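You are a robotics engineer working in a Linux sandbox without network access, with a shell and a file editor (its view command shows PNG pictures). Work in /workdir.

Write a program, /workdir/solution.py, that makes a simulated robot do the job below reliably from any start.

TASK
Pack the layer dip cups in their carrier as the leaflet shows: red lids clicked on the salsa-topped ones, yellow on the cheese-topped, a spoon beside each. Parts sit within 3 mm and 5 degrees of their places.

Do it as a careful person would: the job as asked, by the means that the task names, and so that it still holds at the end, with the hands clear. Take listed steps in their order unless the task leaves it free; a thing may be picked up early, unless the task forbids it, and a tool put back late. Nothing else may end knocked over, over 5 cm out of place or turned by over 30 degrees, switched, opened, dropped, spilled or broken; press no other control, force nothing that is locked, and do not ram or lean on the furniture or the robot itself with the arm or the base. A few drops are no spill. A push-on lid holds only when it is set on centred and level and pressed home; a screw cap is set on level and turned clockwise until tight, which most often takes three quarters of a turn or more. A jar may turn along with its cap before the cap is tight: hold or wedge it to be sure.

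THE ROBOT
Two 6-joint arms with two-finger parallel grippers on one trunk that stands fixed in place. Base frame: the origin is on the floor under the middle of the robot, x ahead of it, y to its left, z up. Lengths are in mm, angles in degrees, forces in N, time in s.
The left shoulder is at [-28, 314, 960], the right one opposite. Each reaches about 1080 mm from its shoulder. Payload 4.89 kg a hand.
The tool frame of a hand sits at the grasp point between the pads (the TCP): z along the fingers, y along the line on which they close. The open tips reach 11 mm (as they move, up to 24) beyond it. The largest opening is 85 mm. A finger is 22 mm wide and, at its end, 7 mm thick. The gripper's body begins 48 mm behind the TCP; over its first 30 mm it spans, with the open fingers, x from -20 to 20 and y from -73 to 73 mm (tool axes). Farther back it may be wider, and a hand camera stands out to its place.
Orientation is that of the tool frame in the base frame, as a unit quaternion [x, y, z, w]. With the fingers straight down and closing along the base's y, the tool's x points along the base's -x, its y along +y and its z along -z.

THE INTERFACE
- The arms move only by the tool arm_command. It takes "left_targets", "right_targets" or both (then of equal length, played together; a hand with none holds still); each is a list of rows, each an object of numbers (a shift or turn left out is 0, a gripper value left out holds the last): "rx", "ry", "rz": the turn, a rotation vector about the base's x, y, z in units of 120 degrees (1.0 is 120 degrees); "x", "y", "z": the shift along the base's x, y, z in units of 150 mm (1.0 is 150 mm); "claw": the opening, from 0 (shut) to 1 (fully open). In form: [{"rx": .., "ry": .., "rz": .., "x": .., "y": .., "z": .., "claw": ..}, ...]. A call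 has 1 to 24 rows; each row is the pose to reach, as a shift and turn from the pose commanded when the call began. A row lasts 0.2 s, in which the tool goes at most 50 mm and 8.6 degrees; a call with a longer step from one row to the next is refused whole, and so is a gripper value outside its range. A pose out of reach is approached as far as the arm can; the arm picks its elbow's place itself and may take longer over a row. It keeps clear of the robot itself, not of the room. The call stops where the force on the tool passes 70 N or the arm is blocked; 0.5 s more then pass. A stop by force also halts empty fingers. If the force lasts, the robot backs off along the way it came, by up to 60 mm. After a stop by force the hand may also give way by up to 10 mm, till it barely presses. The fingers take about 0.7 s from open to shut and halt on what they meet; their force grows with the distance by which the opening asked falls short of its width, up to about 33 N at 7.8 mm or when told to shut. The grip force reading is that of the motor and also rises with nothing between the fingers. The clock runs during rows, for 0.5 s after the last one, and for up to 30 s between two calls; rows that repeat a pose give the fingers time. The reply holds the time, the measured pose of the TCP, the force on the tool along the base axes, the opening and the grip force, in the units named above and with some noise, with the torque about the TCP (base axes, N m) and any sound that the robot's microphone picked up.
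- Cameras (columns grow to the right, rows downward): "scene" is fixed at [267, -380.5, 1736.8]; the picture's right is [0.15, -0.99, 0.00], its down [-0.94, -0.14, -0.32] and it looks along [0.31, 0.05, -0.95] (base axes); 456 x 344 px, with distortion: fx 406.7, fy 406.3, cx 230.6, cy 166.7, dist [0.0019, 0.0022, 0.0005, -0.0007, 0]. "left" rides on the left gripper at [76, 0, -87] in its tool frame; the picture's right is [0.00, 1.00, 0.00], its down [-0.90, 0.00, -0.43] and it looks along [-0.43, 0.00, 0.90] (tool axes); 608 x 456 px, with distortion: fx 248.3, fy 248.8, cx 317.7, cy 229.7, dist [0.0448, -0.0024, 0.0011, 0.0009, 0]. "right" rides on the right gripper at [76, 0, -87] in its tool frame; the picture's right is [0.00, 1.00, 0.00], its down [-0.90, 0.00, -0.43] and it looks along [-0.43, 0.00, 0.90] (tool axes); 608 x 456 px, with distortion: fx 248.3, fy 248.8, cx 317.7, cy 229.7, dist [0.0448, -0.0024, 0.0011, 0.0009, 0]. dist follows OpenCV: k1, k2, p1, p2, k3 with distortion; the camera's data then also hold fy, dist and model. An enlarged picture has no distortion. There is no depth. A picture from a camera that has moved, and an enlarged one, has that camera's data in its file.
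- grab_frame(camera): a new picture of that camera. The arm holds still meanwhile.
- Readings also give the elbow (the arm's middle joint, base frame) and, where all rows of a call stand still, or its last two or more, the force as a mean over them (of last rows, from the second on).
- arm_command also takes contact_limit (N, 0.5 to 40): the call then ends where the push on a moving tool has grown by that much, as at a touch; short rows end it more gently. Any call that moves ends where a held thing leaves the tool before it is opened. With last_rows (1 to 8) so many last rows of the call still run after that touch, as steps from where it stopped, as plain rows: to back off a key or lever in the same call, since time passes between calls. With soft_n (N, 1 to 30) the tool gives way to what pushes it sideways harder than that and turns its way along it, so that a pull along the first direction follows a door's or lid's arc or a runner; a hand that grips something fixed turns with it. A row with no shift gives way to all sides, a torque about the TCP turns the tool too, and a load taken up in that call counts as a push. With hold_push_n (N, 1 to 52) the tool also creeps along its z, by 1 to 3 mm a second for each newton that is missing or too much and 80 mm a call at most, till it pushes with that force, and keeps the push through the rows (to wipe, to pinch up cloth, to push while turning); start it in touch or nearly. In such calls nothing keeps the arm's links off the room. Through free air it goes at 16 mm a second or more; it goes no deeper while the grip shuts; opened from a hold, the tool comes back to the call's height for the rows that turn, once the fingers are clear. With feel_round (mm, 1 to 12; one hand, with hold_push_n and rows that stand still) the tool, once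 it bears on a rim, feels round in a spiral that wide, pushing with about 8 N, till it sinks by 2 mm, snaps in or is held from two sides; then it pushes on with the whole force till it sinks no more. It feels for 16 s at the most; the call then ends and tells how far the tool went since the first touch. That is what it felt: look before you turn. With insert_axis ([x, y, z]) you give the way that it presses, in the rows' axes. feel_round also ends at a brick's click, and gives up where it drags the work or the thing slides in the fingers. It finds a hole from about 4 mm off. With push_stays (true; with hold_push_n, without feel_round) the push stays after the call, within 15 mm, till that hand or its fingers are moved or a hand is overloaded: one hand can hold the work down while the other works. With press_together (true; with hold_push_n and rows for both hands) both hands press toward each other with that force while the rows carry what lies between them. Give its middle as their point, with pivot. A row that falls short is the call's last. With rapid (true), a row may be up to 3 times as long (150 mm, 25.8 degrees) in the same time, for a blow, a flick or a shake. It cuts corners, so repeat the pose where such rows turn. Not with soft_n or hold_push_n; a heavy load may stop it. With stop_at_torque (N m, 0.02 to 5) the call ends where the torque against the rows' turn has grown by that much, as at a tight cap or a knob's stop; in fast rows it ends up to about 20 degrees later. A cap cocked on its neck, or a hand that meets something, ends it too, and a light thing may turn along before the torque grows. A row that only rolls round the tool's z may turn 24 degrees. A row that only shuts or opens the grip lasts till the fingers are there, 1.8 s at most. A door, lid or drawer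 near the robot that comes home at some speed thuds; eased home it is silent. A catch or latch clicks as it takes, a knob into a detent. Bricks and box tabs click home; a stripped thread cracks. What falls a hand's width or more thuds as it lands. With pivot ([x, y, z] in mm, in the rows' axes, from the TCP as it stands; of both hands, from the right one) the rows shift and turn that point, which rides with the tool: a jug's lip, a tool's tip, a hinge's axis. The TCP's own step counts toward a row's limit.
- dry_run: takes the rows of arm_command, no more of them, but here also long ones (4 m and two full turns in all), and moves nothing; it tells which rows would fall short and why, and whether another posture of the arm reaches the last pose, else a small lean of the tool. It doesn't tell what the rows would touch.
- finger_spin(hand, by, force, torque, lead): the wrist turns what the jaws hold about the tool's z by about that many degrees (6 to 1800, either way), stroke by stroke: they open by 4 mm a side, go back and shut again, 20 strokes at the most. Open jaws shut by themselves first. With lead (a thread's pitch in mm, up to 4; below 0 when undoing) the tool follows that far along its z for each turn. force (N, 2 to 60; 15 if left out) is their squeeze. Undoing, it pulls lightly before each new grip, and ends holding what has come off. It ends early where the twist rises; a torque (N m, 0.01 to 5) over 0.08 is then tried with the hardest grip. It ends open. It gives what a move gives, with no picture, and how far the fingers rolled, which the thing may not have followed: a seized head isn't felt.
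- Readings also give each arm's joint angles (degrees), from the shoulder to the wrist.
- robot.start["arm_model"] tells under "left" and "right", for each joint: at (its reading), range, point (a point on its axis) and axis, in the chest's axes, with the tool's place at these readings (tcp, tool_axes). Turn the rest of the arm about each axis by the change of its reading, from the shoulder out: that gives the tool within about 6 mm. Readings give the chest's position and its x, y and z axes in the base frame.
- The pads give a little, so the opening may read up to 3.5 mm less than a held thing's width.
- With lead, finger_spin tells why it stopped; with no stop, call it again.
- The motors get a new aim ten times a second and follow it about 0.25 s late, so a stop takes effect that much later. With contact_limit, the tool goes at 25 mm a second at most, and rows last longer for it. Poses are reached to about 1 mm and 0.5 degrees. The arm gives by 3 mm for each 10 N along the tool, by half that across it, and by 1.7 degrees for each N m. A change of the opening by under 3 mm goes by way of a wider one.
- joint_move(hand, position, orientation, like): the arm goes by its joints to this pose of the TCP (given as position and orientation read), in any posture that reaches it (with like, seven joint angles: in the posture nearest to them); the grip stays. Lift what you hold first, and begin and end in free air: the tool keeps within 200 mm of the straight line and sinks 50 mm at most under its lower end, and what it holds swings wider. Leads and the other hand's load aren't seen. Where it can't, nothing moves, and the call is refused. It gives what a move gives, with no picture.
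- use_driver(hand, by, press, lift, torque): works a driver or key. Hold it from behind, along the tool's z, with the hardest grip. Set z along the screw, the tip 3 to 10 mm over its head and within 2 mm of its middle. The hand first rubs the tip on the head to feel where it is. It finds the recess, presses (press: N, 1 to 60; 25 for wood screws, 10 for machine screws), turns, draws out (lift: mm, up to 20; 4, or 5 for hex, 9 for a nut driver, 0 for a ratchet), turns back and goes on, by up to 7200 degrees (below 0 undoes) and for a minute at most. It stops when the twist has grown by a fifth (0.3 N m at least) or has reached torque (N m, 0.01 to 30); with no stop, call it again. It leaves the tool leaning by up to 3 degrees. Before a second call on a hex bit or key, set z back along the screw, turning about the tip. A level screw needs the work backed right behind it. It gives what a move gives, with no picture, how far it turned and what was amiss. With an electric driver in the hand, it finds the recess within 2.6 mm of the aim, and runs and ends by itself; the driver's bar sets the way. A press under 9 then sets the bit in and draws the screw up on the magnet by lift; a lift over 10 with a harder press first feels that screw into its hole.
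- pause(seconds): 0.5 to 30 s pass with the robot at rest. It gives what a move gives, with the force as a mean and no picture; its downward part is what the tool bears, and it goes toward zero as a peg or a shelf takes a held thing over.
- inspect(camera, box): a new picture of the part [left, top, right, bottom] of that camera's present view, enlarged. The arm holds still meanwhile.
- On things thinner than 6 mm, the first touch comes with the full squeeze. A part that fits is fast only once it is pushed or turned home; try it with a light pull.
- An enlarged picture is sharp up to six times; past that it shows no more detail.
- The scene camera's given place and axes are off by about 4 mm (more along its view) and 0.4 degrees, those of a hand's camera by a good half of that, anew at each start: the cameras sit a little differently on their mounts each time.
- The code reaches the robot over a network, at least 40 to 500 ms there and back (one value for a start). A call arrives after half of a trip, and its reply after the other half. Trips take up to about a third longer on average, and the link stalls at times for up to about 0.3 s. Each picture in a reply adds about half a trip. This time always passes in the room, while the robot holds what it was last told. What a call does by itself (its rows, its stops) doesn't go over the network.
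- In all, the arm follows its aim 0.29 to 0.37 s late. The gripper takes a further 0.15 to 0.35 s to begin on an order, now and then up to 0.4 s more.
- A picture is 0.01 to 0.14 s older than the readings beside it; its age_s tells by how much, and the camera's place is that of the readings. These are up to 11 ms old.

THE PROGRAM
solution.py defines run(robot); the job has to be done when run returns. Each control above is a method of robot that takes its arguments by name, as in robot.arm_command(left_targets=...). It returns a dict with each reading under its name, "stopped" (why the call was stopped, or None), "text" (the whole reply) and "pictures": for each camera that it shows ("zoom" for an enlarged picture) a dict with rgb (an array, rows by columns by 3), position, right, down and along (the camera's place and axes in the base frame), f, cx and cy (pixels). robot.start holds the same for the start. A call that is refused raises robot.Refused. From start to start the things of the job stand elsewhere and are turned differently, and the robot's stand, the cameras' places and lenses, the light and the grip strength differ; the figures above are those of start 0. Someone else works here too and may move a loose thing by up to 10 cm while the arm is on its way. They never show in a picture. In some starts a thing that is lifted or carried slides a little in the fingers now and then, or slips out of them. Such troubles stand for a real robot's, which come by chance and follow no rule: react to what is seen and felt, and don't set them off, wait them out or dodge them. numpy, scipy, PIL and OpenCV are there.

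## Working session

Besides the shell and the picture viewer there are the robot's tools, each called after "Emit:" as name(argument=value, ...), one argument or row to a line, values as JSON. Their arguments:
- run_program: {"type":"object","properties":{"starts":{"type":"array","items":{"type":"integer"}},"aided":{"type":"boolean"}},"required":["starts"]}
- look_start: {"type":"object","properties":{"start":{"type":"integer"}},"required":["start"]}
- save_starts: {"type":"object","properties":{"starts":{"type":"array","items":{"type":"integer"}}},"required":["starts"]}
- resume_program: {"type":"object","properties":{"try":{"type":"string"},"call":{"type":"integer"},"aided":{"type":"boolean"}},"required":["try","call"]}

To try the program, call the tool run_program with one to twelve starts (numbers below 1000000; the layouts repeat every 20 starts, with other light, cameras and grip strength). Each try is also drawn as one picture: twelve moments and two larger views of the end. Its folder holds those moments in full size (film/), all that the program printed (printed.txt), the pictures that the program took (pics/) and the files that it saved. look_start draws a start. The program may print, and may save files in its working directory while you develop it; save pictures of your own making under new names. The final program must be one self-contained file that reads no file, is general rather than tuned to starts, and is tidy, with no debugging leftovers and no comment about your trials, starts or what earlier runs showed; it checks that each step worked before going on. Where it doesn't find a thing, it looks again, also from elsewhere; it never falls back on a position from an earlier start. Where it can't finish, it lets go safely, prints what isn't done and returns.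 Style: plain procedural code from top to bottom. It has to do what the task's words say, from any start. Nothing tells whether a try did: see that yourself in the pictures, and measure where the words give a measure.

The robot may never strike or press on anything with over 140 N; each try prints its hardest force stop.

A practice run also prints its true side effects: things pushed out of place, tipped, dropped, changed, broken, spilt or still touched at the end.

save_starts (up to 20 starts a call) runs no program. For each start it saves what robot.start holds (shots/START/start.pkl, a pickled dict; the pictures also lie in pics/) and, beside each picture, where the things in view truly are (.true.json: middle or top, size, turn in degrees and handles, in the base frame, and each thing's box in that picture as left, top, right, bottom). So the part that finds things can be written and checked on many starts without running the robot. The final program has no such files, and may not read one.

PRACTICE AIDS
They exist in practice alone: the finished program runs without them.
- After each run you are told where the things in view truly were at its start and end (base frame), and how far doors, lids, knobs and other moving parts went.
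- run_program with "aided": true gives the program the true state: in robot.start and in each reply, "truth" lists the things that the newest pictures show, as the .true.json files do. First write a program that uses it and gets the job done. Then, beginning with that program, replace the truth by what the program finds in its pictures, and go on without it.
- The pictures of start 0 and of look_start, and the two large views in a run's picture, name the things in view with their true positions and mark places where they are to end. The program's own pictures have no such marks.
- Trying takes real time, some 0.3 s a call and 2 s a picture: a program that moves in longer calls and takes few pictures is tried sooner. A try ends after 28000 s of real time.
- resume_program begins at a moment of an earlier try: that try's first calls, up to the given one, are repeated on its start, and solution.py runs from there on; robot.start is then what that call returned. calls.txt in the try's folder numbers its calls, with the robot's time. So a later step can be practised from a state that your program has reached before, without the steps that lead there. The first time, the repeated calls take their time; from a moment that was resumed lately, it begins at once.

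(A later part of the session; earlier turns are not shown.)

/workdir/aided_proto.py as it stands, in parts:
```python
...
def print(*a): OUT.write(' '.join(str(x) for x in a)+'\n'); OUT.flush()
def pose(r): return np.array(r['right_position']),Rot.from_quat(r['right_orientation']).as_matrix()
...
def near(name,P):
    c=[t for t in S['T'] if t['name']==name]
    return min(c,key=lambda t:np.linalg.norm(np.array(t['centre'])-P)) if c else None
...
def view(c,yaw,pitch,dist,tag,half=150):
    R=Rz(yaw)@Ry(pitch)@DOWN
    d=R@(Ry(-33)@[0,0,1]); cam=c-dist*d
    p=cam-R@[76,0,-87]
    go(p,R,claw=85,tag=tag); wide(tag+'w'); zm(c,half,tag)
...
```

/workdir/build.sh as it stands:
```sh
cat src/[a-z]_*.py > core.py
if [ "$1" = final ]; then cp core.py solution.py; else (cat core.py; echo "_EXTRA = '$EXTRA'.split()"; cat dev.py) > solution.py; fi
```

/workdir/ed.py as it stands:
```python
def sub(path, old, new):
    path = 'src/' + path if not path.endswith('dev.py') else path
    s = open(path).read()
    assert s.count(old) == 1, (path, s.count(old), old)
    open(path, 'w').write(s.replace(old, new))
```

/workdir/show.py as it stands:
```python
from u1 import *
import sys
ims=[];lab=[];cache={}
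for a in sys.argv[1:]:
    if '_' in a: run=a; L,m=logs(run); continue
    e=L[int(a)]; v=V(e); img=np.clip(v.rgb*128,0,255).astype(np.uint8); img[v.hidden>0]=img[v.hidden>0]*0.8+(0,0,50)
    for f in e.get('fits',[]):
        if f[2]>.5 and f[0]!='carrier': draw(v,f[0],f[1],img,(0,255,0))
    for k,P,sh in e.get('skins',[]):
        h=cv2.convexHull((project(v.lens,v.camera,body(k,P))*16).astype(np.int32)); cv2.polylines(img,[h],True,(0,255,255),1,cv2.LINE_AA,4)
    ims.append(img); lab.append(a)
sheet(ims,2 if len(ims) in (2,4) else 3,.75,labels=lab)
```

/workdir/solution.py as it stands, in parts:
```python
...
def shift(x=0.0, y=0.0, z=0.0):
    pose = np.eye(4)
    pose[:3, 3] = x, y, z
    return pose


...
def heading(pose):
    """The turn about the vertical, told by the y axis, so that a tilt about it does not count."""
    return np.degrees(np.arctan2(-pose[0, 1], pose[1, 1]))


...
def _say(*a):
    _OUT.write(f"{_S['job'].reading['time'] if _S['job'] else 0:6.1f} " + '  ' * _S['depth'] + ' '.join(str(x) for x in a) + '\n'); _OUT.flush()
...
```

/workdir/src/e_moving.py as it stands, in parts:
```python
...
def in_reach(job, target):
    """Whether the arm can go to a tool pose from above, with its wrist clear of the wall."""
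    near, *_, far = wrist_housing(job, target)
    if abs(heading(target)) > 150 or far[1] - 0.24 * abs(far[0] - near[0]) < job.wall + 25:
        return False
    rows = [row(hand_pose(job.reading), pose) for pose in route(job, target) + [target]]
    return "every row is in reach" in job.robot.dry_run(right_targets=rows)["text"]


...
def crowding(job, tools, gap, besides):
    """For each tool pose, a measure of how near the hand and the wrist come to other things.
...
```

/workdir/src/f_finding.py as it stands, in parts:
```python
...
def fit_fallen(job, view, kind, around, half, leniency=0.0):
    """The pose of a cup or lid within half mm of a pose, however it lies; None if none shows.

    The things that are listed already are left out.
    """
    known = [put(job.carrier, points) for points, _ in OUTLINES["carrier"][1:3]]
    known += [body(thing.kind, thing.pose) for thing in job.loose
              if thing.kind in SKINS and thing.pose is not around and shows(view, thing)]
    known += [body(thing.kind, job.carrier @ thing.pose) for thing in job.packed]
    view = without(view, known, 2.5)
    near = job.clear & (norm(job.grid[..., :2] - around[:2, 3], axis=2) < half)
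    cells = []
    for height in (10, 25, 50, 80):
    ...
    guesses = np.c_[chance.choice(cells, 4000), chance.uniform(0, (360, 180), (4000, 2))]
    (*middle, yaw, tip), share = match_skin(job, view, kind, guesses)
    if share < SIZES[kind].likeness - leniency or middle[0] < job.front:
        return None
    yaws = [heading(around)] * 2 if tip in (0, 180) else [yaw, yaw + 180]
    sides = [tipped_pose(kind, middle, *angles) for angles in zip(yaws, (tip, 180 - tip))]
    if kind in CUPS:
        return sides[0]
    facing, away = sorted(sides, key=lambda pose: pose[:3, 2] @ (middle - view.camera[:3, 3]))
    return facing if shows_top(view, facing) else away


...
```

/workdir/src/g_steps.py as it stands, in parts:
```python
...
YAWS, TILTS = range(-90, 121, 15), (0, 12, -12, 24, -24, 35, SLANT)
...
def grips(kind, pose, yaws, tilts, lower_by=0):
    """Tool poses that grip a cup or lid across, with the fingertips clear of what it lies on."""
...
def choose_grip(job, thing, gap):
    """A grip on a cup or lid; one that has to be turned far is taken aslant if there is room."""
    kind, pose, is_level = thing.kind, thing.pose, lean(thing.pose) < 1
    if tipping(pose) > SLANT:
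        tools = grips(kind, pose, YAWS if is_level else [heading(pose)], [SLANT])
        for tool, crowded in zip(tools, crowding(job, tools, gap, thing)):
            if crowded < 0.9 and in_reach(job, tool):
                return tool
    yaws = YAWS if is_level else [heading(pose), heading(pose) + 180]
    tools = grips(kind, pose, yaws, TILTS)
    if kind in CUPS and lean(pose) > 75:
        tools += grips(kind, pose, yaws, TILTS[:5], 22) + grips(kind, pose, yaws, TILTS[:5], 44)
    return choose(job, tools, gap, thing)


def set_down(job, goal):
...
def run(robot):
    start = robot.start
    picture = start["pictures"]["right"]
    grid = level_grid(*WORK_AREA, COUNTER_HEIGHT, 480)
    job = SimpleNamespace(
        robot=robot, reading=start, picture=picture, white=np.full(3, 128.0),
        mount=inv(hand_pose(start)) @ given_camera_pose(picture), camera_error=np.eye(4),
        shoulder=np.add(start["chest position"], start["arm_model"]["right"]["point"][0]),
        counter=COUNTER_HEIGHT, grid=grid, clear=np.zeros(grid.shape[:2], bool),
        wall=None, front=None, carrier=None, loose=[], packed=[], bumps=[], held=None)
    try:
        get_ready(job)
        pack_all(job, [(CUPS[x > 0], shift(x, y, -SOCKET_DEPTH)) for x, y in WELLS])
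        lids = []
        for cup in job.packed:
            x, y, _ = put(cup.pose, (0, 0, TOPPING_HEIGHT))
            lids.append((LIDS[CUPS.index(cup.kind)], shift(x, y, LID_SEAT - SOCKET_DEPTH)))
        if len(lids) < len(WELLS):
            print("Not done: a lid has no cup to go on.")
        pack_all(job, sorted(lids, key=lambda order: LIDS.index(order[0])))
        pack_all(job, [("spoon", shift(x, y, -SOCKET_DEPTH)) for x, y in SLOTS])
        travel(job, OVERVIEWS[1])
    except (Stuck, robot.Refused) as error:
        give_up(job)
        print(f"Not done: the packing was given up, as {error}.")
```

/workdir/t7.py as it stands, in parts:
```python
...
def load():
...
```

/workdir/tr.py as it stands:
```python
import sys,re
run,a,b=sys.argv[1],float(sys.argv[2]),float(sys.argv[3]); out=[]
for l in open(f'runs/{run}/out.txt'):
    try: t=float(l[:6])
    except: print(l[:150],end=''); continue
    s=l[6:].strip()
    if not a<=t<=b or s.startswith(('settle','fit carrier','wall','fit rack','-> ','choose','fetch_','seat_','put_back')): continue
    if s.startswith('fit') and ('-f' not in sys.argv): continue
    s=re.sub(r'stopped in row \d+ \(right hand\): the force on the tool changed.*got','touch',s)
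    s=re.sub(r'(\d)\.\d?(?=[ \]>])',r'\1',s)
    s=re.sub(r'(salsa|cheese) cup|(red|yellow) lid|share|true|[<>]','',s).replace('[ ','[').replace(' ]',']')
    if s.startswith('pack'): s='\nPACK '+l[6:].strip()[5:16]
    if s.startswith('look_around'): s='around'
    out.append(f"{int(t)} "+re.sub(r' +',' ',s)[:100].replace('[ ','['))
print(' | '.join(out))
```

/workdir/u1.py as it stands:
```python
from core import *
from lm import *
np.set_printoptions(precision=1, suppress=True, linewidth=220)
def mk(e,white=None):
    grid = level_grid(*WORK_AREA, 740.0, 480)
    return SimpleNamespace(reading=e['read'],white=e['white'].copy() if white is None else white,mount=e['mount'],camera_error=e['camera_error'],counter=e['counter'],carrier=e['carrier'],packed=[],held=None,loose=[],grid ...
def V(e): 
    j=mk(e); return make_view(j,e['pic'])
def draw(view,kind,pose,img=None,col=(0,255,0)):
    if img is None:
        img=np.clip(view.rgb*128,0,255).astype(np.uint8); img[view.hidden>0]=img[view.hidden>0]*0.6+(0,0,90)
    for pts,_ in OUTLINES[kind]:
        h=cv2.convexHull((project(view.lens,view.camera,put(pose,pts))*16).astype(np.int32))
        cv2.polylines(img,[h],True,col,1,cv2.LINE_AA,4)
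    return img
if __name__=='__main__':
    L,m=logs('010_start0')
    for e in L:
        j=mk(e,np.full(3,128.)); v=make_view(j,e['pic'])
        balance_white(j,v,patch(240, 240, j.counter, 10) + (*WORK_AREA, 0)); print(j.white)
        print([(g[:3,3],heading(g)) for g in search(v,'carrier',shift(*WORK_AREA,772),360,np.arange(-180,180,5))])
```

```bash
cd /workdir; python tr.py 021_start5 0 2400 | cut -c1-2300; echo; python tr.py 021_start0 60 330 | cut -c1-1800
```

```text
0 get_ready | 4 find_carrier | 7 calibrate | 24 survey [345 -290 1290] h-0 l9 | 29 loose [('', array([381.7, -449])), ('', array([387.7, -7])), ('rack', array([399.1, -218])), ('', ar | 29 
PACK salsa cup < | 29 close_in [387 -7 799] h30 l0 70 | 52 take [387 -5 740] h30 l0 | 59 DROP 0 [387 -5 885] h30 l21 | 59 NOTE heard: thud [-0.8, 0.3, -0] | 63 STUCK dropped on purpose | 65 around | 67 skin [441 12 763 22 85] 0.95 err [-3 -1 0] tilt 86 n4000 pic25 | 67 close_in [654 -34 799] h90 l12 70 | 88 take [654 -33 740] h90 l0 | 101 held [12 -0 57] [0 12 -0] gap 50 err [-0 -0 0] tilt 0 pic30 | 103 NOTE touch [0.5, -0.3, 0] | 108 lower -0.00 | 109 check_packed [-40 39 -28] h-0 l0 | 111 
PACK salsa cup < | 111 close_in [423 5 764] h23 l12 64 | 117 skin [442 12 763 20 85] 0.95 err [-2 -1 0] tilt 86 n4000 pic32 | 135 take [410 1 760] h20 l85 | 138 set_right | 158 NOTE touch [-0.4, -0.6, 0] | 166 close_in [449 -364 765] h40 l45 64 | 172 skin [430 -379 763 40 85] 0.91 err [-1 -0 0] tilt 86 n4000 pic33 | 191 take [404 -401 760] h40 l85 | 195 set_right | 221 close_in [395 -65 799] h30 l0 70 | 241 take [396 -66 740] h30 l0 | 249 DROP 0 [442 -105 930] h30 l19 | 249 NOTE heard: thud [0.2, -0.4, -0] | 252 STUCK dropped on purpose | 254 around | 256 skin [475 -150 763 268 85] 0.93 err [-0 1 0] tilt 86 n4000 pic37 |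 256 close_in [476 -131 764] h88 l12 64 | 265 skin [474 -151 763 268 85] 0.88 err [-1 0 0] tilt 86 n4000 pic38 | 278 NOTE touch [0.1, -0.2, 0] | 280 around | 283 skin [475 -150 763 268 85] 0.89 err [-0 1 0] tilt 86 n4000 pic39 | 283 close_in [474 -175 765] h88 l0 64 | 291 skin [474 -151 763 270 85] 0.79 err [-2 0 0] tilt 86 n4000 pic40 | 305 NOTE touch [0.3, -1.4, 0] | 306 around | 309 skin [476 -151 763 268 85] 0.79 err [-0 0 0] tilt 86 n4000 pic41 | 309 close_in [475 -154 763] h88 l0 64 | 317 skin [475 -151 763 267 85] 0.79 err [-0 0 0] tilt 86 n4000 pic42 | 331 NOTE touch [-0.3, 0.4, 0] | 332 around | 335 skin [474 -152 763 269 85] 0.79 err [-1 -0 0] tilt 86 n4000 pic43 | 335 close_in [474 -133 765] h89 l24 64 | 343 skin [475 -151 763 268 85] 0.80 err [-0 0 0] tilt 86 n4000 pic44 | 357 NOTE touch [0.0, -0.2, 1] | 359 around | 361 skin [474 -151 763 270 85] 0.79 err [-1 0 0] tilt 86 n4000 pic45 | 361 close_in [474 -132 764] h90 l12 64 | 369 skin [474 -151 763 268 85] 0.87 err [-1 0 0] tilt 86 n4000 pic46 | 383 NOTE touch [0.6, 0.0, 0] | 384 around | 387 skin [476 -151 763 267 85] 0.90 err [0 0 0] tilt 86 n4000 pic47 | 387 close_in [475 -176 765] h87 l35 64 | 396 skin [475 -150 763 268 85] 0.88 err [-0 1 0] tilt 86 n4000 pic48 | 409 NOTE touch [-0.6, 0.3, 1] | 411 around | 414 skin [476 -151 763 266 85] 0.88 err [-0 1 0] tilt 86 n4000 pic49 | 414 close_in [474 -175 765] h87 l0 64 | 420 skin [474 -151 763 268 85] 0.79 err [-1 0 0] tilt 86 n4000 pic50 | 434 NOTE touch [-1.0, 0.2, 0] | 436 around | 439 skin [476 -151 763 267 85] 0.80 err [0 0 0] tilt 86 n4000 pic51 | 439 close_in [476 -154 763] h88 l0 64 | 446 skin [475 -151 763 267 85] 0.79 err 
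PACK cheese cup  | 489 close_in [479 -62 799] h30 l0 70 | 511 take [479 -60 740] h30 l0 | 519 DROP 0 [480 -60 886] h30 l39 | 519 NOTE heard: thud [0.0, -0.3, -0] | 522 STUCK dropped on purpose | 524 around | 526 skin [525 -12 763 48 85] 0.95 err [-2 -1 0] tilt 86 n4000 pic59 | 526 close_in [572 -52 799] h45 l0 70 | 549 take [573 -51 740] h45 l0 | 563 held [0 -0 59] [0 0 0] gap 50 err [-0 -0 0] tilt 0 pic64 | 565 NOTE touch [-0.5, -0.1, 0] | 570 lower 0.02 | 571 check_packed [40 39 -28] h-0 l0 | 574 
PACK cheese cup  | 574 close_in [512 -26 762] h48 l0 64 | 579 skin [526 -12 763 47 85] 0.96 err [-1 -1 0] tilt 86 n4000 pic66 | 597 take [503 -37 760] h47 l85 | 601 set_right | 623 NOTE touch [-0.2, 0.0, 0] | 630 close_in [449 -364 765] h40 l45 64 | 636 skin [431 -379 763 39 85] 0.87 err [-0 -0 0] tilt 86 n4000 pic67 | 657 take [405 -401 760] h39 l85 | 661 set_right | 689 close_in [395 -30 799] h30 l0 70 | 709 take [396 -29 740] h30 l0 | 717 DROP 0 [397 -30 887] h30 l25 | 717 NOTE heard: thud [-0.9, -0.4, 0] | 721 STUCK dropped on purpose | 723 around | 725 skin [439 -69 763 312 85] 0.93 err [-1 1 0] tilt 85 n4000 pic71 | 725 close_in [455 -88 765] h-48 l45 64 | 735 skin [439 -70 763 313 85] 0.88 err [-0 0 0] tilt 85 n4000 pic72 | 754 take [416 -46 760] h-46 l85 | 757 set_right | 778 NOTE touch [0.9, -0.2, -0] | 785 close_in [430 -30 799] h30 l0 70 | 805 take [430 -28 740] h30 l0 | 819 held [0 -0 59] [0 0 -0] gap 50 err [0 -0 0] tilt 0 pic77 | 821 NOTE touch [0.1, 0.4, 0] | 826 lower -0.09 | 827 check_packed [40 -39 -28] h-0 l0 | 829 
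PACK salsa cup < | 829 close_in [473 -132 764] h90 l12 64 | 835 skin [475 -150 763 267 85] 0.88 err [-0 1 0] tilt 86 n4000 pic79 | 848 NOTE touch [-1.1, 0.4, 1] | 850 around | 853 skin [475 -150 763 268 85] 0.88 err [-0 1 0] tilt 86 n4000 pic80 | 853 close_in [475 -175 765] h88 l35 64 | 860 skin [475 -150 763 267 85] 0.87 err [-0 1 0] tilt 86 n4000 pic81 | 873 NOTE touch [-0.2, -0.5, 1] | 875 around | 878 skin [475 -150 763 269 85] 0.88 err [-0 1 0] tilt 86 n4000 pic82 | 878 close_in [475 -175 765] h89 l0 64 | 886 skin [475 -151 763 268 85] 0.79 err [-0 0 0] tilt 86 n4000 pic83 | 899 NOTE touch [-0.4, -1.1, 0] | 901 around | 904 skin [476 -151 763 268 85] 0.80 err [0 0 0] tilt 86 n4000 pic84 | 904 close_in [476 -154 764] h88 l12 64 | 910 skin [475 -151 763 268 85] 0.81 err [-0 1 0] tilt 86 n4000 pic85 | 924 NOTE touch [-0.7, 0.6, 2] | 926 around | 929 skin [475 -151 763 268 85] 0.81 err [-0 1 0] tilt 86 n4000 pic86 | 929 close_in [476 -132 765] h89 l24 64 | 937 skin [475 -151 763 268 85] 0.79 err [-0 0 0] tilt 86 n4000 pic87 | 951 NOTE touch [0.7, -0.1, -0] | 952 around | 955 skin [474 -151 763 269 85] 0.79 err [-1 0 0] tilt 86 n4000 pic88 | 955 close_in [474 -176 765] h-90 l35 64 | 967 skin [475 -151 763 268 85] 0.90 err [-0 0 0] tilt 86 n4000 pic89 | 981 NOTE touch [-0.2, 0.5, 1] | 983 around | 986 skin [475 -151 763 268 85] 0.92 err [-0 0 0] tilt 86 n4000 pic90 | 986 close_in [475 -132 764] h89 l12 64 | 997 skin [475 -151 763 267 85] 0.88 err [-0 0 0] tilt 86 n4000 pic91 | 1011 NOTE touch [0.2, -0.3, 2] | 1012 around | 1015 skin [475 -151 763 268 85] 0.89 err [-0 1 0] tilt 86 n4000 pic92 | 1015 close_in [475 -154 763] h88 l0 64 | 1022 skin [475 -151 763 267 85] 0.79 err [-0 0 0] tilt 86 n4000 pic93 | 1035 NOTE touch [-0.2, -0.6, -0] | 1037 around | 1040 skin [475 -152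 763 268 85] 0.79 err [-0 0 0] tilt 86 n4000 pic94 | 1040 close_in [474 -176 765] h89 l35 64 | 1048 skin [475 -151 763 268 85] 0.87 err [-0 1 0] tilt 86 n4000 pic95 | 1061 NOTE touch [0.2, 1.4, 2] | 1063 around | 1066 skin [476 -151 763 267 85] 0.88 err [0 0 0] tilt 86 n4000 pic96 | 1066 close_in [477 -132 765] h87 l24 64 | 1074 skin [475 -151 763 267 85] 0.79 err [-0 0 0] tilt 86 n4000 pic97 | 1087 NOTE touch [0.7, -0.9, -0] | 1089 around | 1092 skin [474 -151 763 267 85] 0.79 err [-1 0 0] til
PACK red lid <[- | 1146 close_in [565 -452 765] h60 l24 74 | 1170 take [563 -454 740] h60 l0 | 1175 DROP 0 [566 -450 819] h60 l23 | 1178 STUCK dropped on purpose | 1180 around | 1182 close_in [540 -446 764] h75 l12 74 | 1202 take [539 -447 740] h75 l0 | 1216 held [-2 0 23] [-0 -11 0] gap 56 err [0 0 0] tilt 0 pic111 | 1218 NOTE heard: snap [0.5, 0.3, 0] | 1218 NOTE touch [0.5, 0.3, 0] | 1223 lower -0.16 | 1225 check_packed [-40 38 32] h-0 l0 | 1227 
PACK yellow lid  | 1227 close_in [660 -426 764] h75 l12 74 | 1247 take [659 -427 740] h75 l0 | 1255 DROP 0 [659 -426 844] h75 l52 | 1258 STUCK dropped on purpose | 1260 around | 1263 skin [609 -537 747 43 180] 1.00 err [-0 -1 0] tilt 180 n4000 pic116 | 1263 close_in [382 -447 764] h60 l12 74 | 1287 take [381 -448 740] h60 l0 | 1301 held [-2 0 23] [0 -12 -0] gap 57 err [0 0 -0] tilt 0 pic121 | 1304 NOTE heard: snap [0.1, -0.8, 1] | 1304 NOTE touch [0.1, -0.8, 1] | 1309 lower -0.23 | 1310 check_packed [40 39 32] h-0 l0 | 1312 
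PACK yellow lid  | 1312 close_in [613 -530 764] h60 l45 68 | 1317 skin [610 -536 747 134 180] 1.00 err [0 -0 0] tilt 180 n4000 pic123 | 1335 take [610 -536 754] h60 l0 | 1339 set_right | 1368 NOTE touch [1.2, 0.6, 0] | 1376 close_in [438 -65 778] h0 l45 68 | 1383 skin [430 -63 769 -0 90] 0.97 err [0 -0 0] tilt 91 n4000 pic124 | 1383 close_in [430 -63 781] h-1 l0 68 | 1390 skin [430 -64 769 359 90] 1.00 err [0 -1 0] tilt 91 n4000 pic125 | 1390 close_in [438 -64 778] h-0 l45 68 | 1395 skin [430 -63 769 -0 90] 0.97 err [0 -0 0] tilt 91 n4000 pic126 | 1395 close_in [430 -63 781] h-1 l0 68 | 1402 skin [429 -63 769 180 90] 1.00 err [-0 -0 0] tilt 91 n4000 pic127 | 1418 take [436 -63 769] h-180 l90 | 1422 set_right | 1447 NOTE touch [0.2, 1.5, 0] | 1454 close_in [458 -35 778] h-140 l45 68 | 1462 skin [469 -33 769 220 90] 0.99 err [0 -0 0] tilt 91 n4000 pic128 | 1462 close_in [469 -33 781] h40 l0 68 | 1472 skin [469 -33 769 39 90] 0.99 err [0 -0 0] tilt 91 n4000 pic129 | 1472 close_in [469 -33 781] h39 l0 68 | 1476 skin [469 -33 769 219 90] 1.00 err [0 -0 0] tilt 91 n4000 pic130 | 1492 take [474 -28 769] h-140 l90 | 1496 set_right | 1520 NOTE touch [-0.3, -0.5, -0] | 1527 close_in [388 -35 778] h-140 l45 68 | 1536 skin [392 -26 769 220 90] 0.99 err [-0 -0 0] tilt 91 n4000 pic131 | 1536 close_in [392 -26 781] h-140 l0 68 | 1543 skin [392 -26 769 39 90] 0.97 err [-0 -0 0] tilt 91 n4000 pic132 | 1560 take [387 -31 769] h40 l90 | 1564 set_right | 1564 STUCK it is out of reach | 1564 STUCK it is out of reach | 1564 STUCK it is out of reach | 1632 NOTE touch [1.2, 0.0, 0] | 1637 around | 1640 skin [387 -22 769 219 90] 0.98 err [-0 -0 0] tilt 91 n4000 pic133 | 1640 close_in [381 -28 778] h-141 l45 68 | 1648 skin [387 -22 769 39 90] 1.00 err [-0 -0 0] tilt 91 n4000 pic134 | 1648 close_in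 [387 -22 781] h-140 l0 68 | 1654 skin [388 -22 769 38 90] 0.97 err [0 -0 0] tilt 91 n4000 pic135 | 1654 NOTE right hand out of reach, approached as far as the arm can: row 2 (row 2: joint 6 at its end (1  | 1667 NOTE right hand out of reach, approached as far as the arm can: row 1 (row 1: joint 6 at its end (1  | 1669 NOTE right hand out of reach, approached as far as the arm can: row 6 (row 6: joint 6 at its end (1  | 1673 NOTE right hand out of reach, approached as far as the arm can: row 1
PACK yellow lid  | 1755 close_in [391 -27 781] h-140 l0 68 | 1762 skin [392 -27 769 39 90] 0.97 err [0 -0 0] tilt 91 n4000 pic137 | 1777 take [386 -32 769] h40 l90 | 1780 set_right | 1780 STUCK it is out of reach | 1780 STUCK it is out of reach | 1780 STUCK it is out of reach | 1847 NOTE touch [-0.3, 0.2, 1] | 1851 around | 1854 skin [389 -23 769 219 90] 0.98 err [-0 -0 0] tilt 91 n4000 pic138 | 1854 close_in [389 -23 781] h-140 l0 68 | 1860 skin [389 -23 769 39 90] 0.97 err [-0 -0 0] tilt 91 n4000 pic139 | 1876 take [384 -27 769] h39 l90 | 1880 set_right | 1880 STUCK it is out of reach | 1880 STUCK it is out of reach | 1880 STUCK it is out of reach | 1880 NOTE right hand out of reach, approached as far as the arm can: row 2 (row 2: joint 6 at its end (1  | 1947 NOTE touch [-1.0, 0.5, 0] | 1951 around | 1954 skin [388 -23 769 39 90] 0.99 err [-0 -0 0] tilt 90 n4000 pic140 | 1954 close_in [388 -23 781] h-140 l0 68 | 1959 skin [388 -24 769 39 90] 0.99 err [-0 -1 0] tilt 90 n4000 pic141 | 1971 NOTE right hand out of reach, approached as far as the arm can: row 1 (row 1: joint 6 at its end (1  | 1977 take [383 -28 769] h39 l90 | 1982 set_right | 1982 STUCK it is out of reach | 1982 STUCK it is out of reach | 1982 STUCK it is out of reach | 2049 NOTE touch [-0.3, 0.3, -0] | 2054 around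 | 2057 skin [389 -26 769 40 90] 0.98 err [0 -0 0] tilt 91 n4000 pic142 | 2057 close_in [389 -26 781] h-140 l0 68 | 2064 skin [389 -26 769 39 90] 0.97 err [0 -0 0] tilt 91 n4000 pic143 | 2081 take [384 -30 769] h40 l90 | 2084 set_right | 2084 STUCK it is out of reach | 2084 STUCK it is out of reach | 2084 STUCK it is out of reach | 2152 NOTE touch [0.5, 1.0, 0] | 2158 around | 2161 skin [389 -25 769 40 90] 0.99 err [0 -0 0] tilt 90 n4000 pic144 | 2161 close_in [389 -25 781] h-140 l0 68 | 2167 skin [389 -25 769 39 90] 0.99 err [0 -0 0] tilt 90 n4000 pic145 | 2182 take [384 -30 769] h40 l90 | 2186 set_right | 2218 NOTE touch [-0.2, 0.3, 1] | 2224 close_in [436 -374 778] h40 l45 68 | 2233 skin [436 -385 769 39 90] 0.97 err [-0 -0 0] tilt 91 n4000 pic146 | 2233 close_in [436 -385 781] h40 l0 68 | 2239 skin [436 -385 769 219 90] 0.99 err [-0 -0 0] tilt 91 n4000 pic147 | 2256 take [441 -380 769] h-141 l90 | 2260 set_right | 2286 NOTE touch [0.1, -0.4, 0] | 2292 close_in [395 -30 781] h40 l0

62 take [484 -162 740] h30 l0 | 69 DROP 0 [484 -163 861] h30 l33 | 69 NOTE heard: thud [1.1, 0.1, 0] | 73 STUCK dropped on purpose | 74 around | 77 skin [436 -73 763 174 85] 0.42 err [-317 58 -10] tilt 0 n4000 pic25 | 77 survey [345 -290 1290] h-0 l9  | 86 skin [240 -119 782 90 143] 0.00 err [-514 12 8] tilt 0 n4000 pic28 | 86 skin [199 -52 782 163 142] 0.00 err [-554 79 8] tilt 0 n4000 pic29 | 86 skin [769 -49 782 17 139] 0.00 err [15 82 8] tilt 0 n4000 pic32 | 86 skin [560 -370 775 245 58] 0.00 err [-193 -238 1] tilt 0 n4000 pic33 | 86 skin [526 -367 781 131 156] 0.00 err [-227 -235 7] tilt 0 n4000 pic34 | 86 skin [848 -337 763 269 85] 0.00 err [94 -205 -10] tilt 0 n4000 pic35 | 86 close_in [752 -133 799] h45 l12 70 | 136 take [753 -131 740] h45 l0 | 150 held [12 0 57] [0 12 0] gap 50 err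 [-0 0 0] tilt 0 pic40 | 157 NOTE touch [1.1, 0.0, -0] | 162 lower 0.01 | 163 check_packed [-40 39 -28] h-0 l0 | 166 
PACK salsa cup < | 166 survey [345 -290 1290] h-0 l9  | 171 skin [350 -276 776 7 173] 0.35 err [-373 18 -1] tilt 0 n4000 pic44 | 171 skin [202 -74 777 164 112] 0.00 err [-521 220 -1] tilt 0 n4000 pic45 | 171 skin [579 -62 782 40 147] 0.19 err [-144 232 4] tilt 0 n4000 pic48 | 171 skin [1060 -391 781 3 157] 0.00 err [336 -96 3] tilt 0 n4000 pic49 | 171 skin [1103 -392 772 -5 101] 0.00 err [379 -97 -5] tilt 0 n4000 pic50 | 171 skin [868 -331 780 330 122] 0.00 err [144 -36 2] tilt 0 n4000 pic51 | 171 survey [560 -250 1200] h-0 l15  | 204 skin [190 -224 782 333 141] 0.31 err [-533 70 4] tilt 0 n4000 pic54 | 204 skin [391 97 780 276 124] 0.47 err [-332 392 2] tilt 0 n4000 pic55 | 204 skin [410 -133 782 134 138] 0.00 err [-313 161 4] tilt 0 n4000 pic57 | 204 skin [400 80 780 89 161] 0.02 err [-324 375 2] tilt 0 n4000 pic58 | 204 survey [480 -80 1220] h-25 l5  | 228 skin [355 -65 763 240 85] 0.46 err [-368 230 -14] tilt 0 n4000 pic64 | 228 skin [587 -57 774 122 60] 0.51 err [-136 238 -3] tilt 0 n4000 pic65 | 228 skin [362 -212 782 228 145] 0.00 err [-361 82 4] tilt 0 n4000 pic68 | 228 survey [680 -200 1180] h60 l20  | 253 skin [240 -236 780 333 125] 0.47 err [-483 58 2] tilt 0 n4000 pic73 | 253 skin [192 -115 779 240 41] 0.00 err [-531 179 1] tilt 0 n4000 pic74 | 253 skin [252 -245 776 423 111] 0.46 err [-471 49 -1] tilt 0 n4000 pic75 | 253 skin [356 -247 778 -27 115] 0.47 err [-368 47 0] tilt 0 n4000 pic77 | 253 skin [382 24 774 142 180] 0.26 err [-341 319 -3] tilt 0 n4000 pic78 | 253 STUCK no is to be seen | 253 
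PACK cheese cup  | 253 close_in [664 -163 799] h30 l0 70 | 297 take [664 -163 740] h30 l0 | 304 DROP 0 [665 -162 831] h30 l31 | 307 STUCK dropped on purpose | 310 around | 313 skin [679 -331 829 172 85] 0.51 err [16 -144 55] tilt 0 n4000 pic85 | 313 close_in [663 -187 799] h75 l0 70
```

```bash
cd /workdir && python show.py 021_start5 38 40 124 125 126 127; grep -n "grab_frame" runs/021_start5/calls.txt | sed -n 7,12p | cut -c1-120
```

```text
27:27 29.1 s grab_frame
58:58 67.6 s grab_frame
150:150 256.5 s grab_frame
162:162 283.6 s grab_frame
175:175 310.0 s grab_frame
188:188 335.9 s grab_frame
```

View /workdir/m.png

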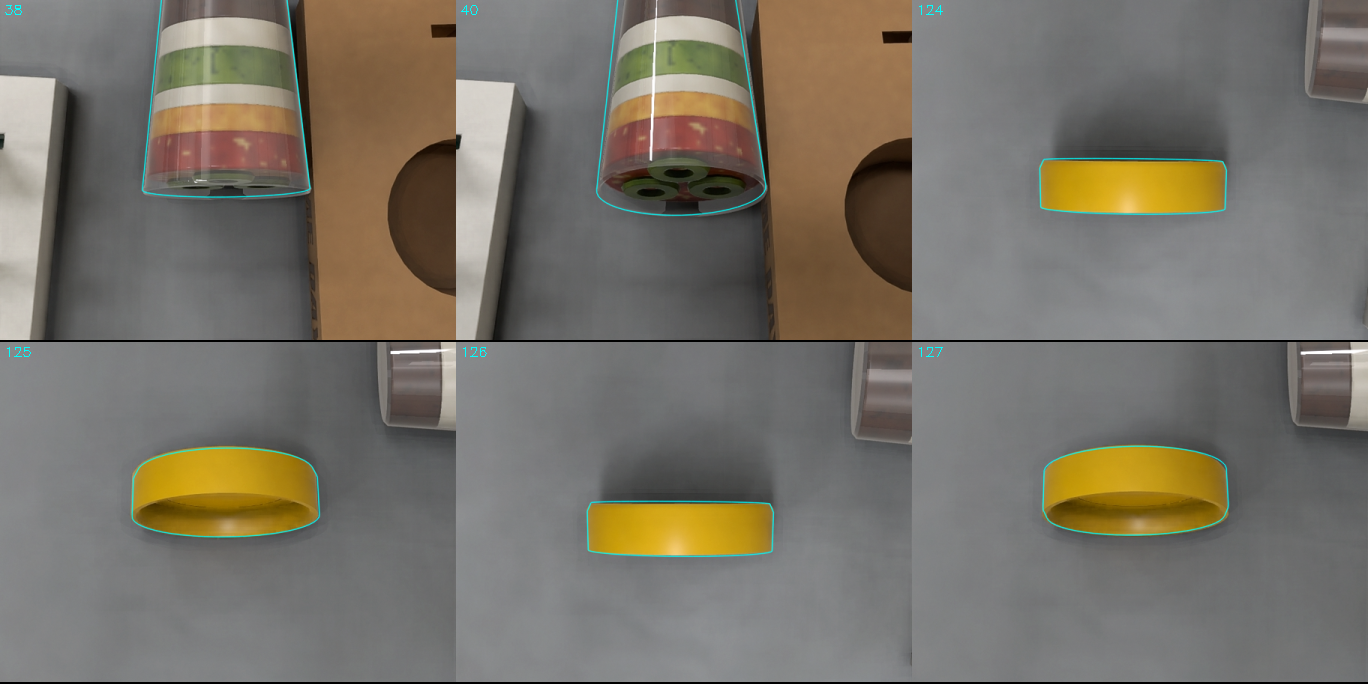

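```bash
cd /workdir && python - <<'EOF'
from ed import sub
sub('f_finding.py', '''    facing, away = sorted(sides, key=lambda pose: pose[:3, 2] @ (middle - view.camera[:3, 3]))
    return facing''', '''    sight = middle - view.camera[:3, 3]
    facing, away = sorted(sides, key=lambda pose: pose[:3, 2] @ sight)
    if away[:3, 2] @ sight < 0.5 * norm(sight):
        return max(sides, key=lambda pose: pose[:3, 2] @ around[:3, 2])
    return facing''')
sub('f_finding.py', '''    The things that are listed already are left out.
''', '''    The things that are listed already are left out. A lid that is seen edge on does not show
    which side is its top, which is then taken from the given pose.
''')
sub('e_moving.py', '''    if abs(heading(target)) > 150 or far[1] - 0.24 * abs(far[0] - near[0]) < job.wall + 25:
        return False
''', '''    x, y = far - near if False else (far - near)[:2]
''')
sub('e_moving.py', '''    x, y = far - near if False else (far - near)[:2]
''', '''    swing = np.degrees(np.arctan2(far[0] - near[0], near[1] - far[1]))
    if max(abs(heading(target)), abs(heading(target) - swing)) > 150:
        return False
    if far[1] - 0.24 * abs(far[0] - near[0]) < job.wall + 25:
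        return False
''')
sub('g_steps.py', '''        tools += grips(kind, pose, yaws, TILTS[:5], 22) + grips(kind, pose, yaws, TILTS[:5], 44)
''', '''        tools += grips(kind, pose, yaws, TILTS[:5], 22) + grips(kind, pose, yaws, TILTS[:5], 44)
        if crowding(job, tools, gap, thing).min() > 3:
            tools += [shift(z=29) @ tool for tool in grips(kind, pose, yaws, [0], 18)]
''')
EOF
sh build.sh && cat >> solution.py <<'EOF'

_start0 = pickle.load(open('/workdir/shots/5/start.pkl', 'rb')) if False else None
EOF
ls shots | head -30 | tr '\n' ' '; python - <<'EOF'
import pickle,glob
s=pickle.load(open('shots/5/start.pkl','rb')); print(s['arm_model']['right']['point'][0], s['chest position'])
EOF
```

```text
0 1 10 11 12 13 14 15 16 17 18 19 2 3 4 5 6 7 8 9 [60.0, -420.0, 0.0] [0.1, 0.0, 960.0]
```

```bash
cd /workdir && cat > res.py <<'EOF'

_pa2 = pack_all
def pack_all(job, orders):
    if not job.packed:
        job.packed.append(SimpleNamespace(kind='salsa cup', pose=orders[0][1]))
        _pa2(job, orders[1:2])
_run2 = run
_cr = crowding
def crowding(job, tools, gap, besides):
    c = _cr(job, tools, gap, besides); _say('crowding', len(tools), round(c.min(), 1)); return c
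def run(robot):
    robot.start.setdefault('arm_model', {'right': {'point': [[60., -420., 0.]]}})
    robot.start.setdefault('chest position', [0., 0., 960.])
    _run2(robot)
EOF
sh build.sh && cat res.py >> solution.py && python -c "import solution"
```

```text
(no output)
```

Emit:
resume_program(
  try="021_start5",
  call=150,
  aided=true,
)

```text
start 5: the program ran to its end; ended at 483 s after 135 calls; force stops 0; side effects: none; picture: runs/022_start5/film.png
truly, at the start (base frame, mm): cup carrier middle [585.0, -235.0, 756.0], turned -90.0 degrees; hot dip cup middle [655.0, -33.0, 774.0], turned -78.0 degrees; tasting spoon middle [406.0, -163.0, 793.0], turned -97.0 degrees; hot dip cup middle [388.0, -6.0, 774.0], turned 37.0 degrees; tasting spoon middle [402.0, -201.0, 793.0], turned -97.0 degrees; mild dip cup middle [573.0, -52.0, 774.0], turned -18.0 degrees; tasting spoon middle [397.0, -238.0, 793.0], turned -97.0 degrees; mild dip cup middle [480.0, -61.0, 774.0], turned 60.0 degrees; tasting spoon middle [393.0, -276.0, 793.0], turned -97.0 degrees; red cup lid middle [564.0, -455.0, 747.0], turned -97.0 degrees; red cup lid middle [471.0, -489.0, 747.0], turned -6.0 degrees; yellow cup lid middle [382.0, -449.0, 747.0], turned -109.0 degrees; yellow cup lid middle [660.0, -428.0, 747.0], turned -102.0 degrees; auger middle [565.0, 45.0, 839.0], turned -90.0 degrees; auger bearing middle [480.0, 60.0, 757.0], turned -90.0 degrees; auger rest middle [565.0, 45.0, 754.0], turned -90.0 degrees
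truly, at the end (base frame, mm): cup carrier middle [587.0, -234.0, 756.0], turned -90.0 degrees; hot dip cup middle [625.0, -194.0, 778.0], turned -138.0 degrees; tasting spoon middle [396.0, -170.0, 793.0], turned -95.0 degrees; hot dip cup middle [547.0, -195.0, 778.0], turned 171.0 degrees; tasting spoon middle [396.0, -202.0, 793.0], turned -95.0 degrees; mild dip cup middle [573.0, -52.0, 774.0], turned -18.0 degrees; tasting spoon middle [393.0, -245.0, 793.0], turned -95.0 degrees; mild dip cup middle [480.0, -61.0, 774.0], turned 60.0 degrees; tasting spoon middle [389.0, -283.0, 793.0], turned -95.0 degrees; red cup lid middle [564.0, -455.0, 747.0], turned -97.0 degrees; red cup lid middle [471.0, -489.0, 747.0], turned -6.0 degrees; yellow cup lid middle [382.0, -449.0, 747.0], turned -109.0 degrees; yellow cup lid middle [660.0, -428.0, 747.0], turned -102.0 degrees; small fountain tier middle [401.0, 405.0, 755.0], turned -90.0 degrees; fountain base middle [552.0, 295.0, 789.0], turned -90.0 degrees; thumb nut middle [415.0, 210.0, 751.0], turned -90.0 degrees
Not done: a lid has no cup to go on.
CHECK BAD worst 275.8 tilt 7 [('mild dip cup', 40.0, 39.0), ('mild dip cup', 40.0, -39.0), ('red cup lid', -40.0, 39.0), ('red cup lid', -40.0, -39.0), ('yellow cup lid', 40.0, 39.0), ('yellow cup lid', 40.0, -39.0), ('tasting spoon', -97.0, 39.0), ('tasting spoon', -97.0, -39.0), ('tasting spoon', 97.0, 39.0), ('tasting spoon', 97.0, -39.0)]
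```

```bash
cd /workdir && python tr.py 022_start5 290 500 | cut -c1-2500; grep "gap" runs/022_start5/out.txt | cut -c1-120
```

```text
291 skin [474 -151 763 269 85] 0.74 err [-1 1 0] tilt 86 n4000 pic24 | 291 skin [492 35 778 156 47] 0.32 err [16 187 15] tilt 86 n4000 pic25 | 291 skin [461 65 777 298 50] 0.27 err [-14 217 14] tilt 86 n4000 pic28 | 291 skin [665 -284 812 17 139] 0.00 err [41 -89 34] tilt 0 n4000 pic29 | 291 skin [1001 -75 783 73 143] 0.02 err [377 119 5] tilt 0 n4000 pic30 | 291 crowding 1 48.1 | 291 crowding 34 39.7 | 291 crowding 36 28.5 | 291 close_in [474 -158 792] h90 l0 64 | 320 skin [475 -151 763 268 85] 0.79 err [-0 0 0] tilt 86 n4000 pic32 | 337 take [476 -117 760] h-92 l85 | 341 set_right | 341 crowding 252 0.0 | 341 crowding 252 0.0 | 361 NOTE touch [0.2, -0.6, 0] | 367 crowding 1 0.0 | 367 close_in [375 -49 765] h140 l45 64 | 375 skin [393 -65 763 139 85] 0.90 err [-0 -1 0] tilt 86 n4000 pic33 | 400 take [419 -87 760] h139 l85 | 404 set_right | 404 crowding 252 0.0 | 404 crowding 252 0.0 | 424 NOTE touch [0.5, 0.3, 0] | 431 crowding 105 0.0 | 431 close_in [395 -65 799] h30 l0 70 | 450 take [397 -65 740] h30 l0 | 454 crowding 24 0.7 | 465 held [0 0 59] [-0 0 -0] gap 50 err [0 0 1] tilt 0 pic38 | 468 NOTE touch [-0.5, 0.4, -0] | 473 lower 0.38 | 474 check_packed [-40 -39 -28] h-0 l0 | 483 CHECK BAD worst 275 tilt 7 [('mild dip cup', 40.0, 39.0), ('mild dip cup', 40.0, -39.0), ('red cup l | 483 cpu 43.837705612 pics 40
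 341.0     -> True gap 44.4
 404.0     -> True gap 50.0
 454.5     -> True gap 50.8
 465.0     held [ 0.4  0.3 59.7] [-0.4  0.  -0.1] gap 50.8 err [0.1 0.1 1.1] truetilt 0 pic38
```

```bash
cd /workdir && python - <<'EOF'
from ed import sub
sub('g_steps.py', '''        print(f"Not done: the packing was given up, as {error}.")
''', '''        packed = ", ".join(thing.kind for thing in job.packed) or "nothing"
        print(f"Not done: the packing was given up, as {error}. Packed so far: {packed}.")
''')
sub('g_steps.py', '''    """A grip on a cup or lid; one that has to be turned far is taken aslant if there is room."""
''', '''    """A grip on a cup or lid; one that has to be turned far is taken aslant if there is room.

    A lying cup with no room beside it is pinched above its axis.
    """
''')
sub('e_moving.py', '''    """Whether the arm can go to a tool pose from above, with its wrist clear of the wall."""
''', '''    """Whether the arm can go to a tool pose from above.

    The wrist has to keep roll to spare and stay clear of the wall.
    """
''')
EOF
sh build.sh final && cp -r src src_023 && python - <<'EOF'
import ast,re,collections
s=open('solution.py').read(); t=ast.parse(s)
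loads=collections.Counter(n.id for n in ast.walk(t) if isinstance(n,ast.Name) and isinstance(n.ctx,ast.Load))
attrs=collections.Counter(n.attr for n in ast.walk(t) if isinstance(n,ast.Attribute) and isinstance(n.ctx,ast.Load))
for n in t.body:
    names=[n.name] if isinstance(n,(ast.FunctionDef,ast.ClassDef)) else [x.id for x in ast.walk(n) if isinstance(x,ast.Name) and isinstance(x.ctx,ast.Store) and x.id.isupper()] if isinstance(n,ast.Assign) else [a.asname or a.name for a in n.names] if isinstance(n,(ast.Import,ast.ImportFrom)) else []
    for x in names:
        if not loads[x] and x!='run': print('unused',x)
    if isinstance(n,ast.FunctionDef):
        L={x.id for x in ast.walk(n) if isinstance(x,ast.Name) and isinstance(x.ctx,ast.Load)}
        for x in {x.id for x in ast.walk(n) if isinstance(x,ast.Name) and isinstance(x.ctx,ast.Store)}|{a.arg for a in n.args.args}:
            if x not in L and x!='_': print('unused local',n.name,x)
for n in ast.walk(t):
    if isinstance(n,ast.Call) and getattr(n.func,'id','')=='SimpleNamespace':
        for k in n.keywords:
            if k.arg and not attrs[k.arg]: print('unused field',k.arg)
print(len(s.split('\n')),'lines; long:',[i for i,l in enumerate(s.split('\n')) if len(l)>100], re.findall(r'open\(|truth|pickle|aided',s))
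EOF
python -c "import solution"
```

```text
1317 lines; long: [] []
```

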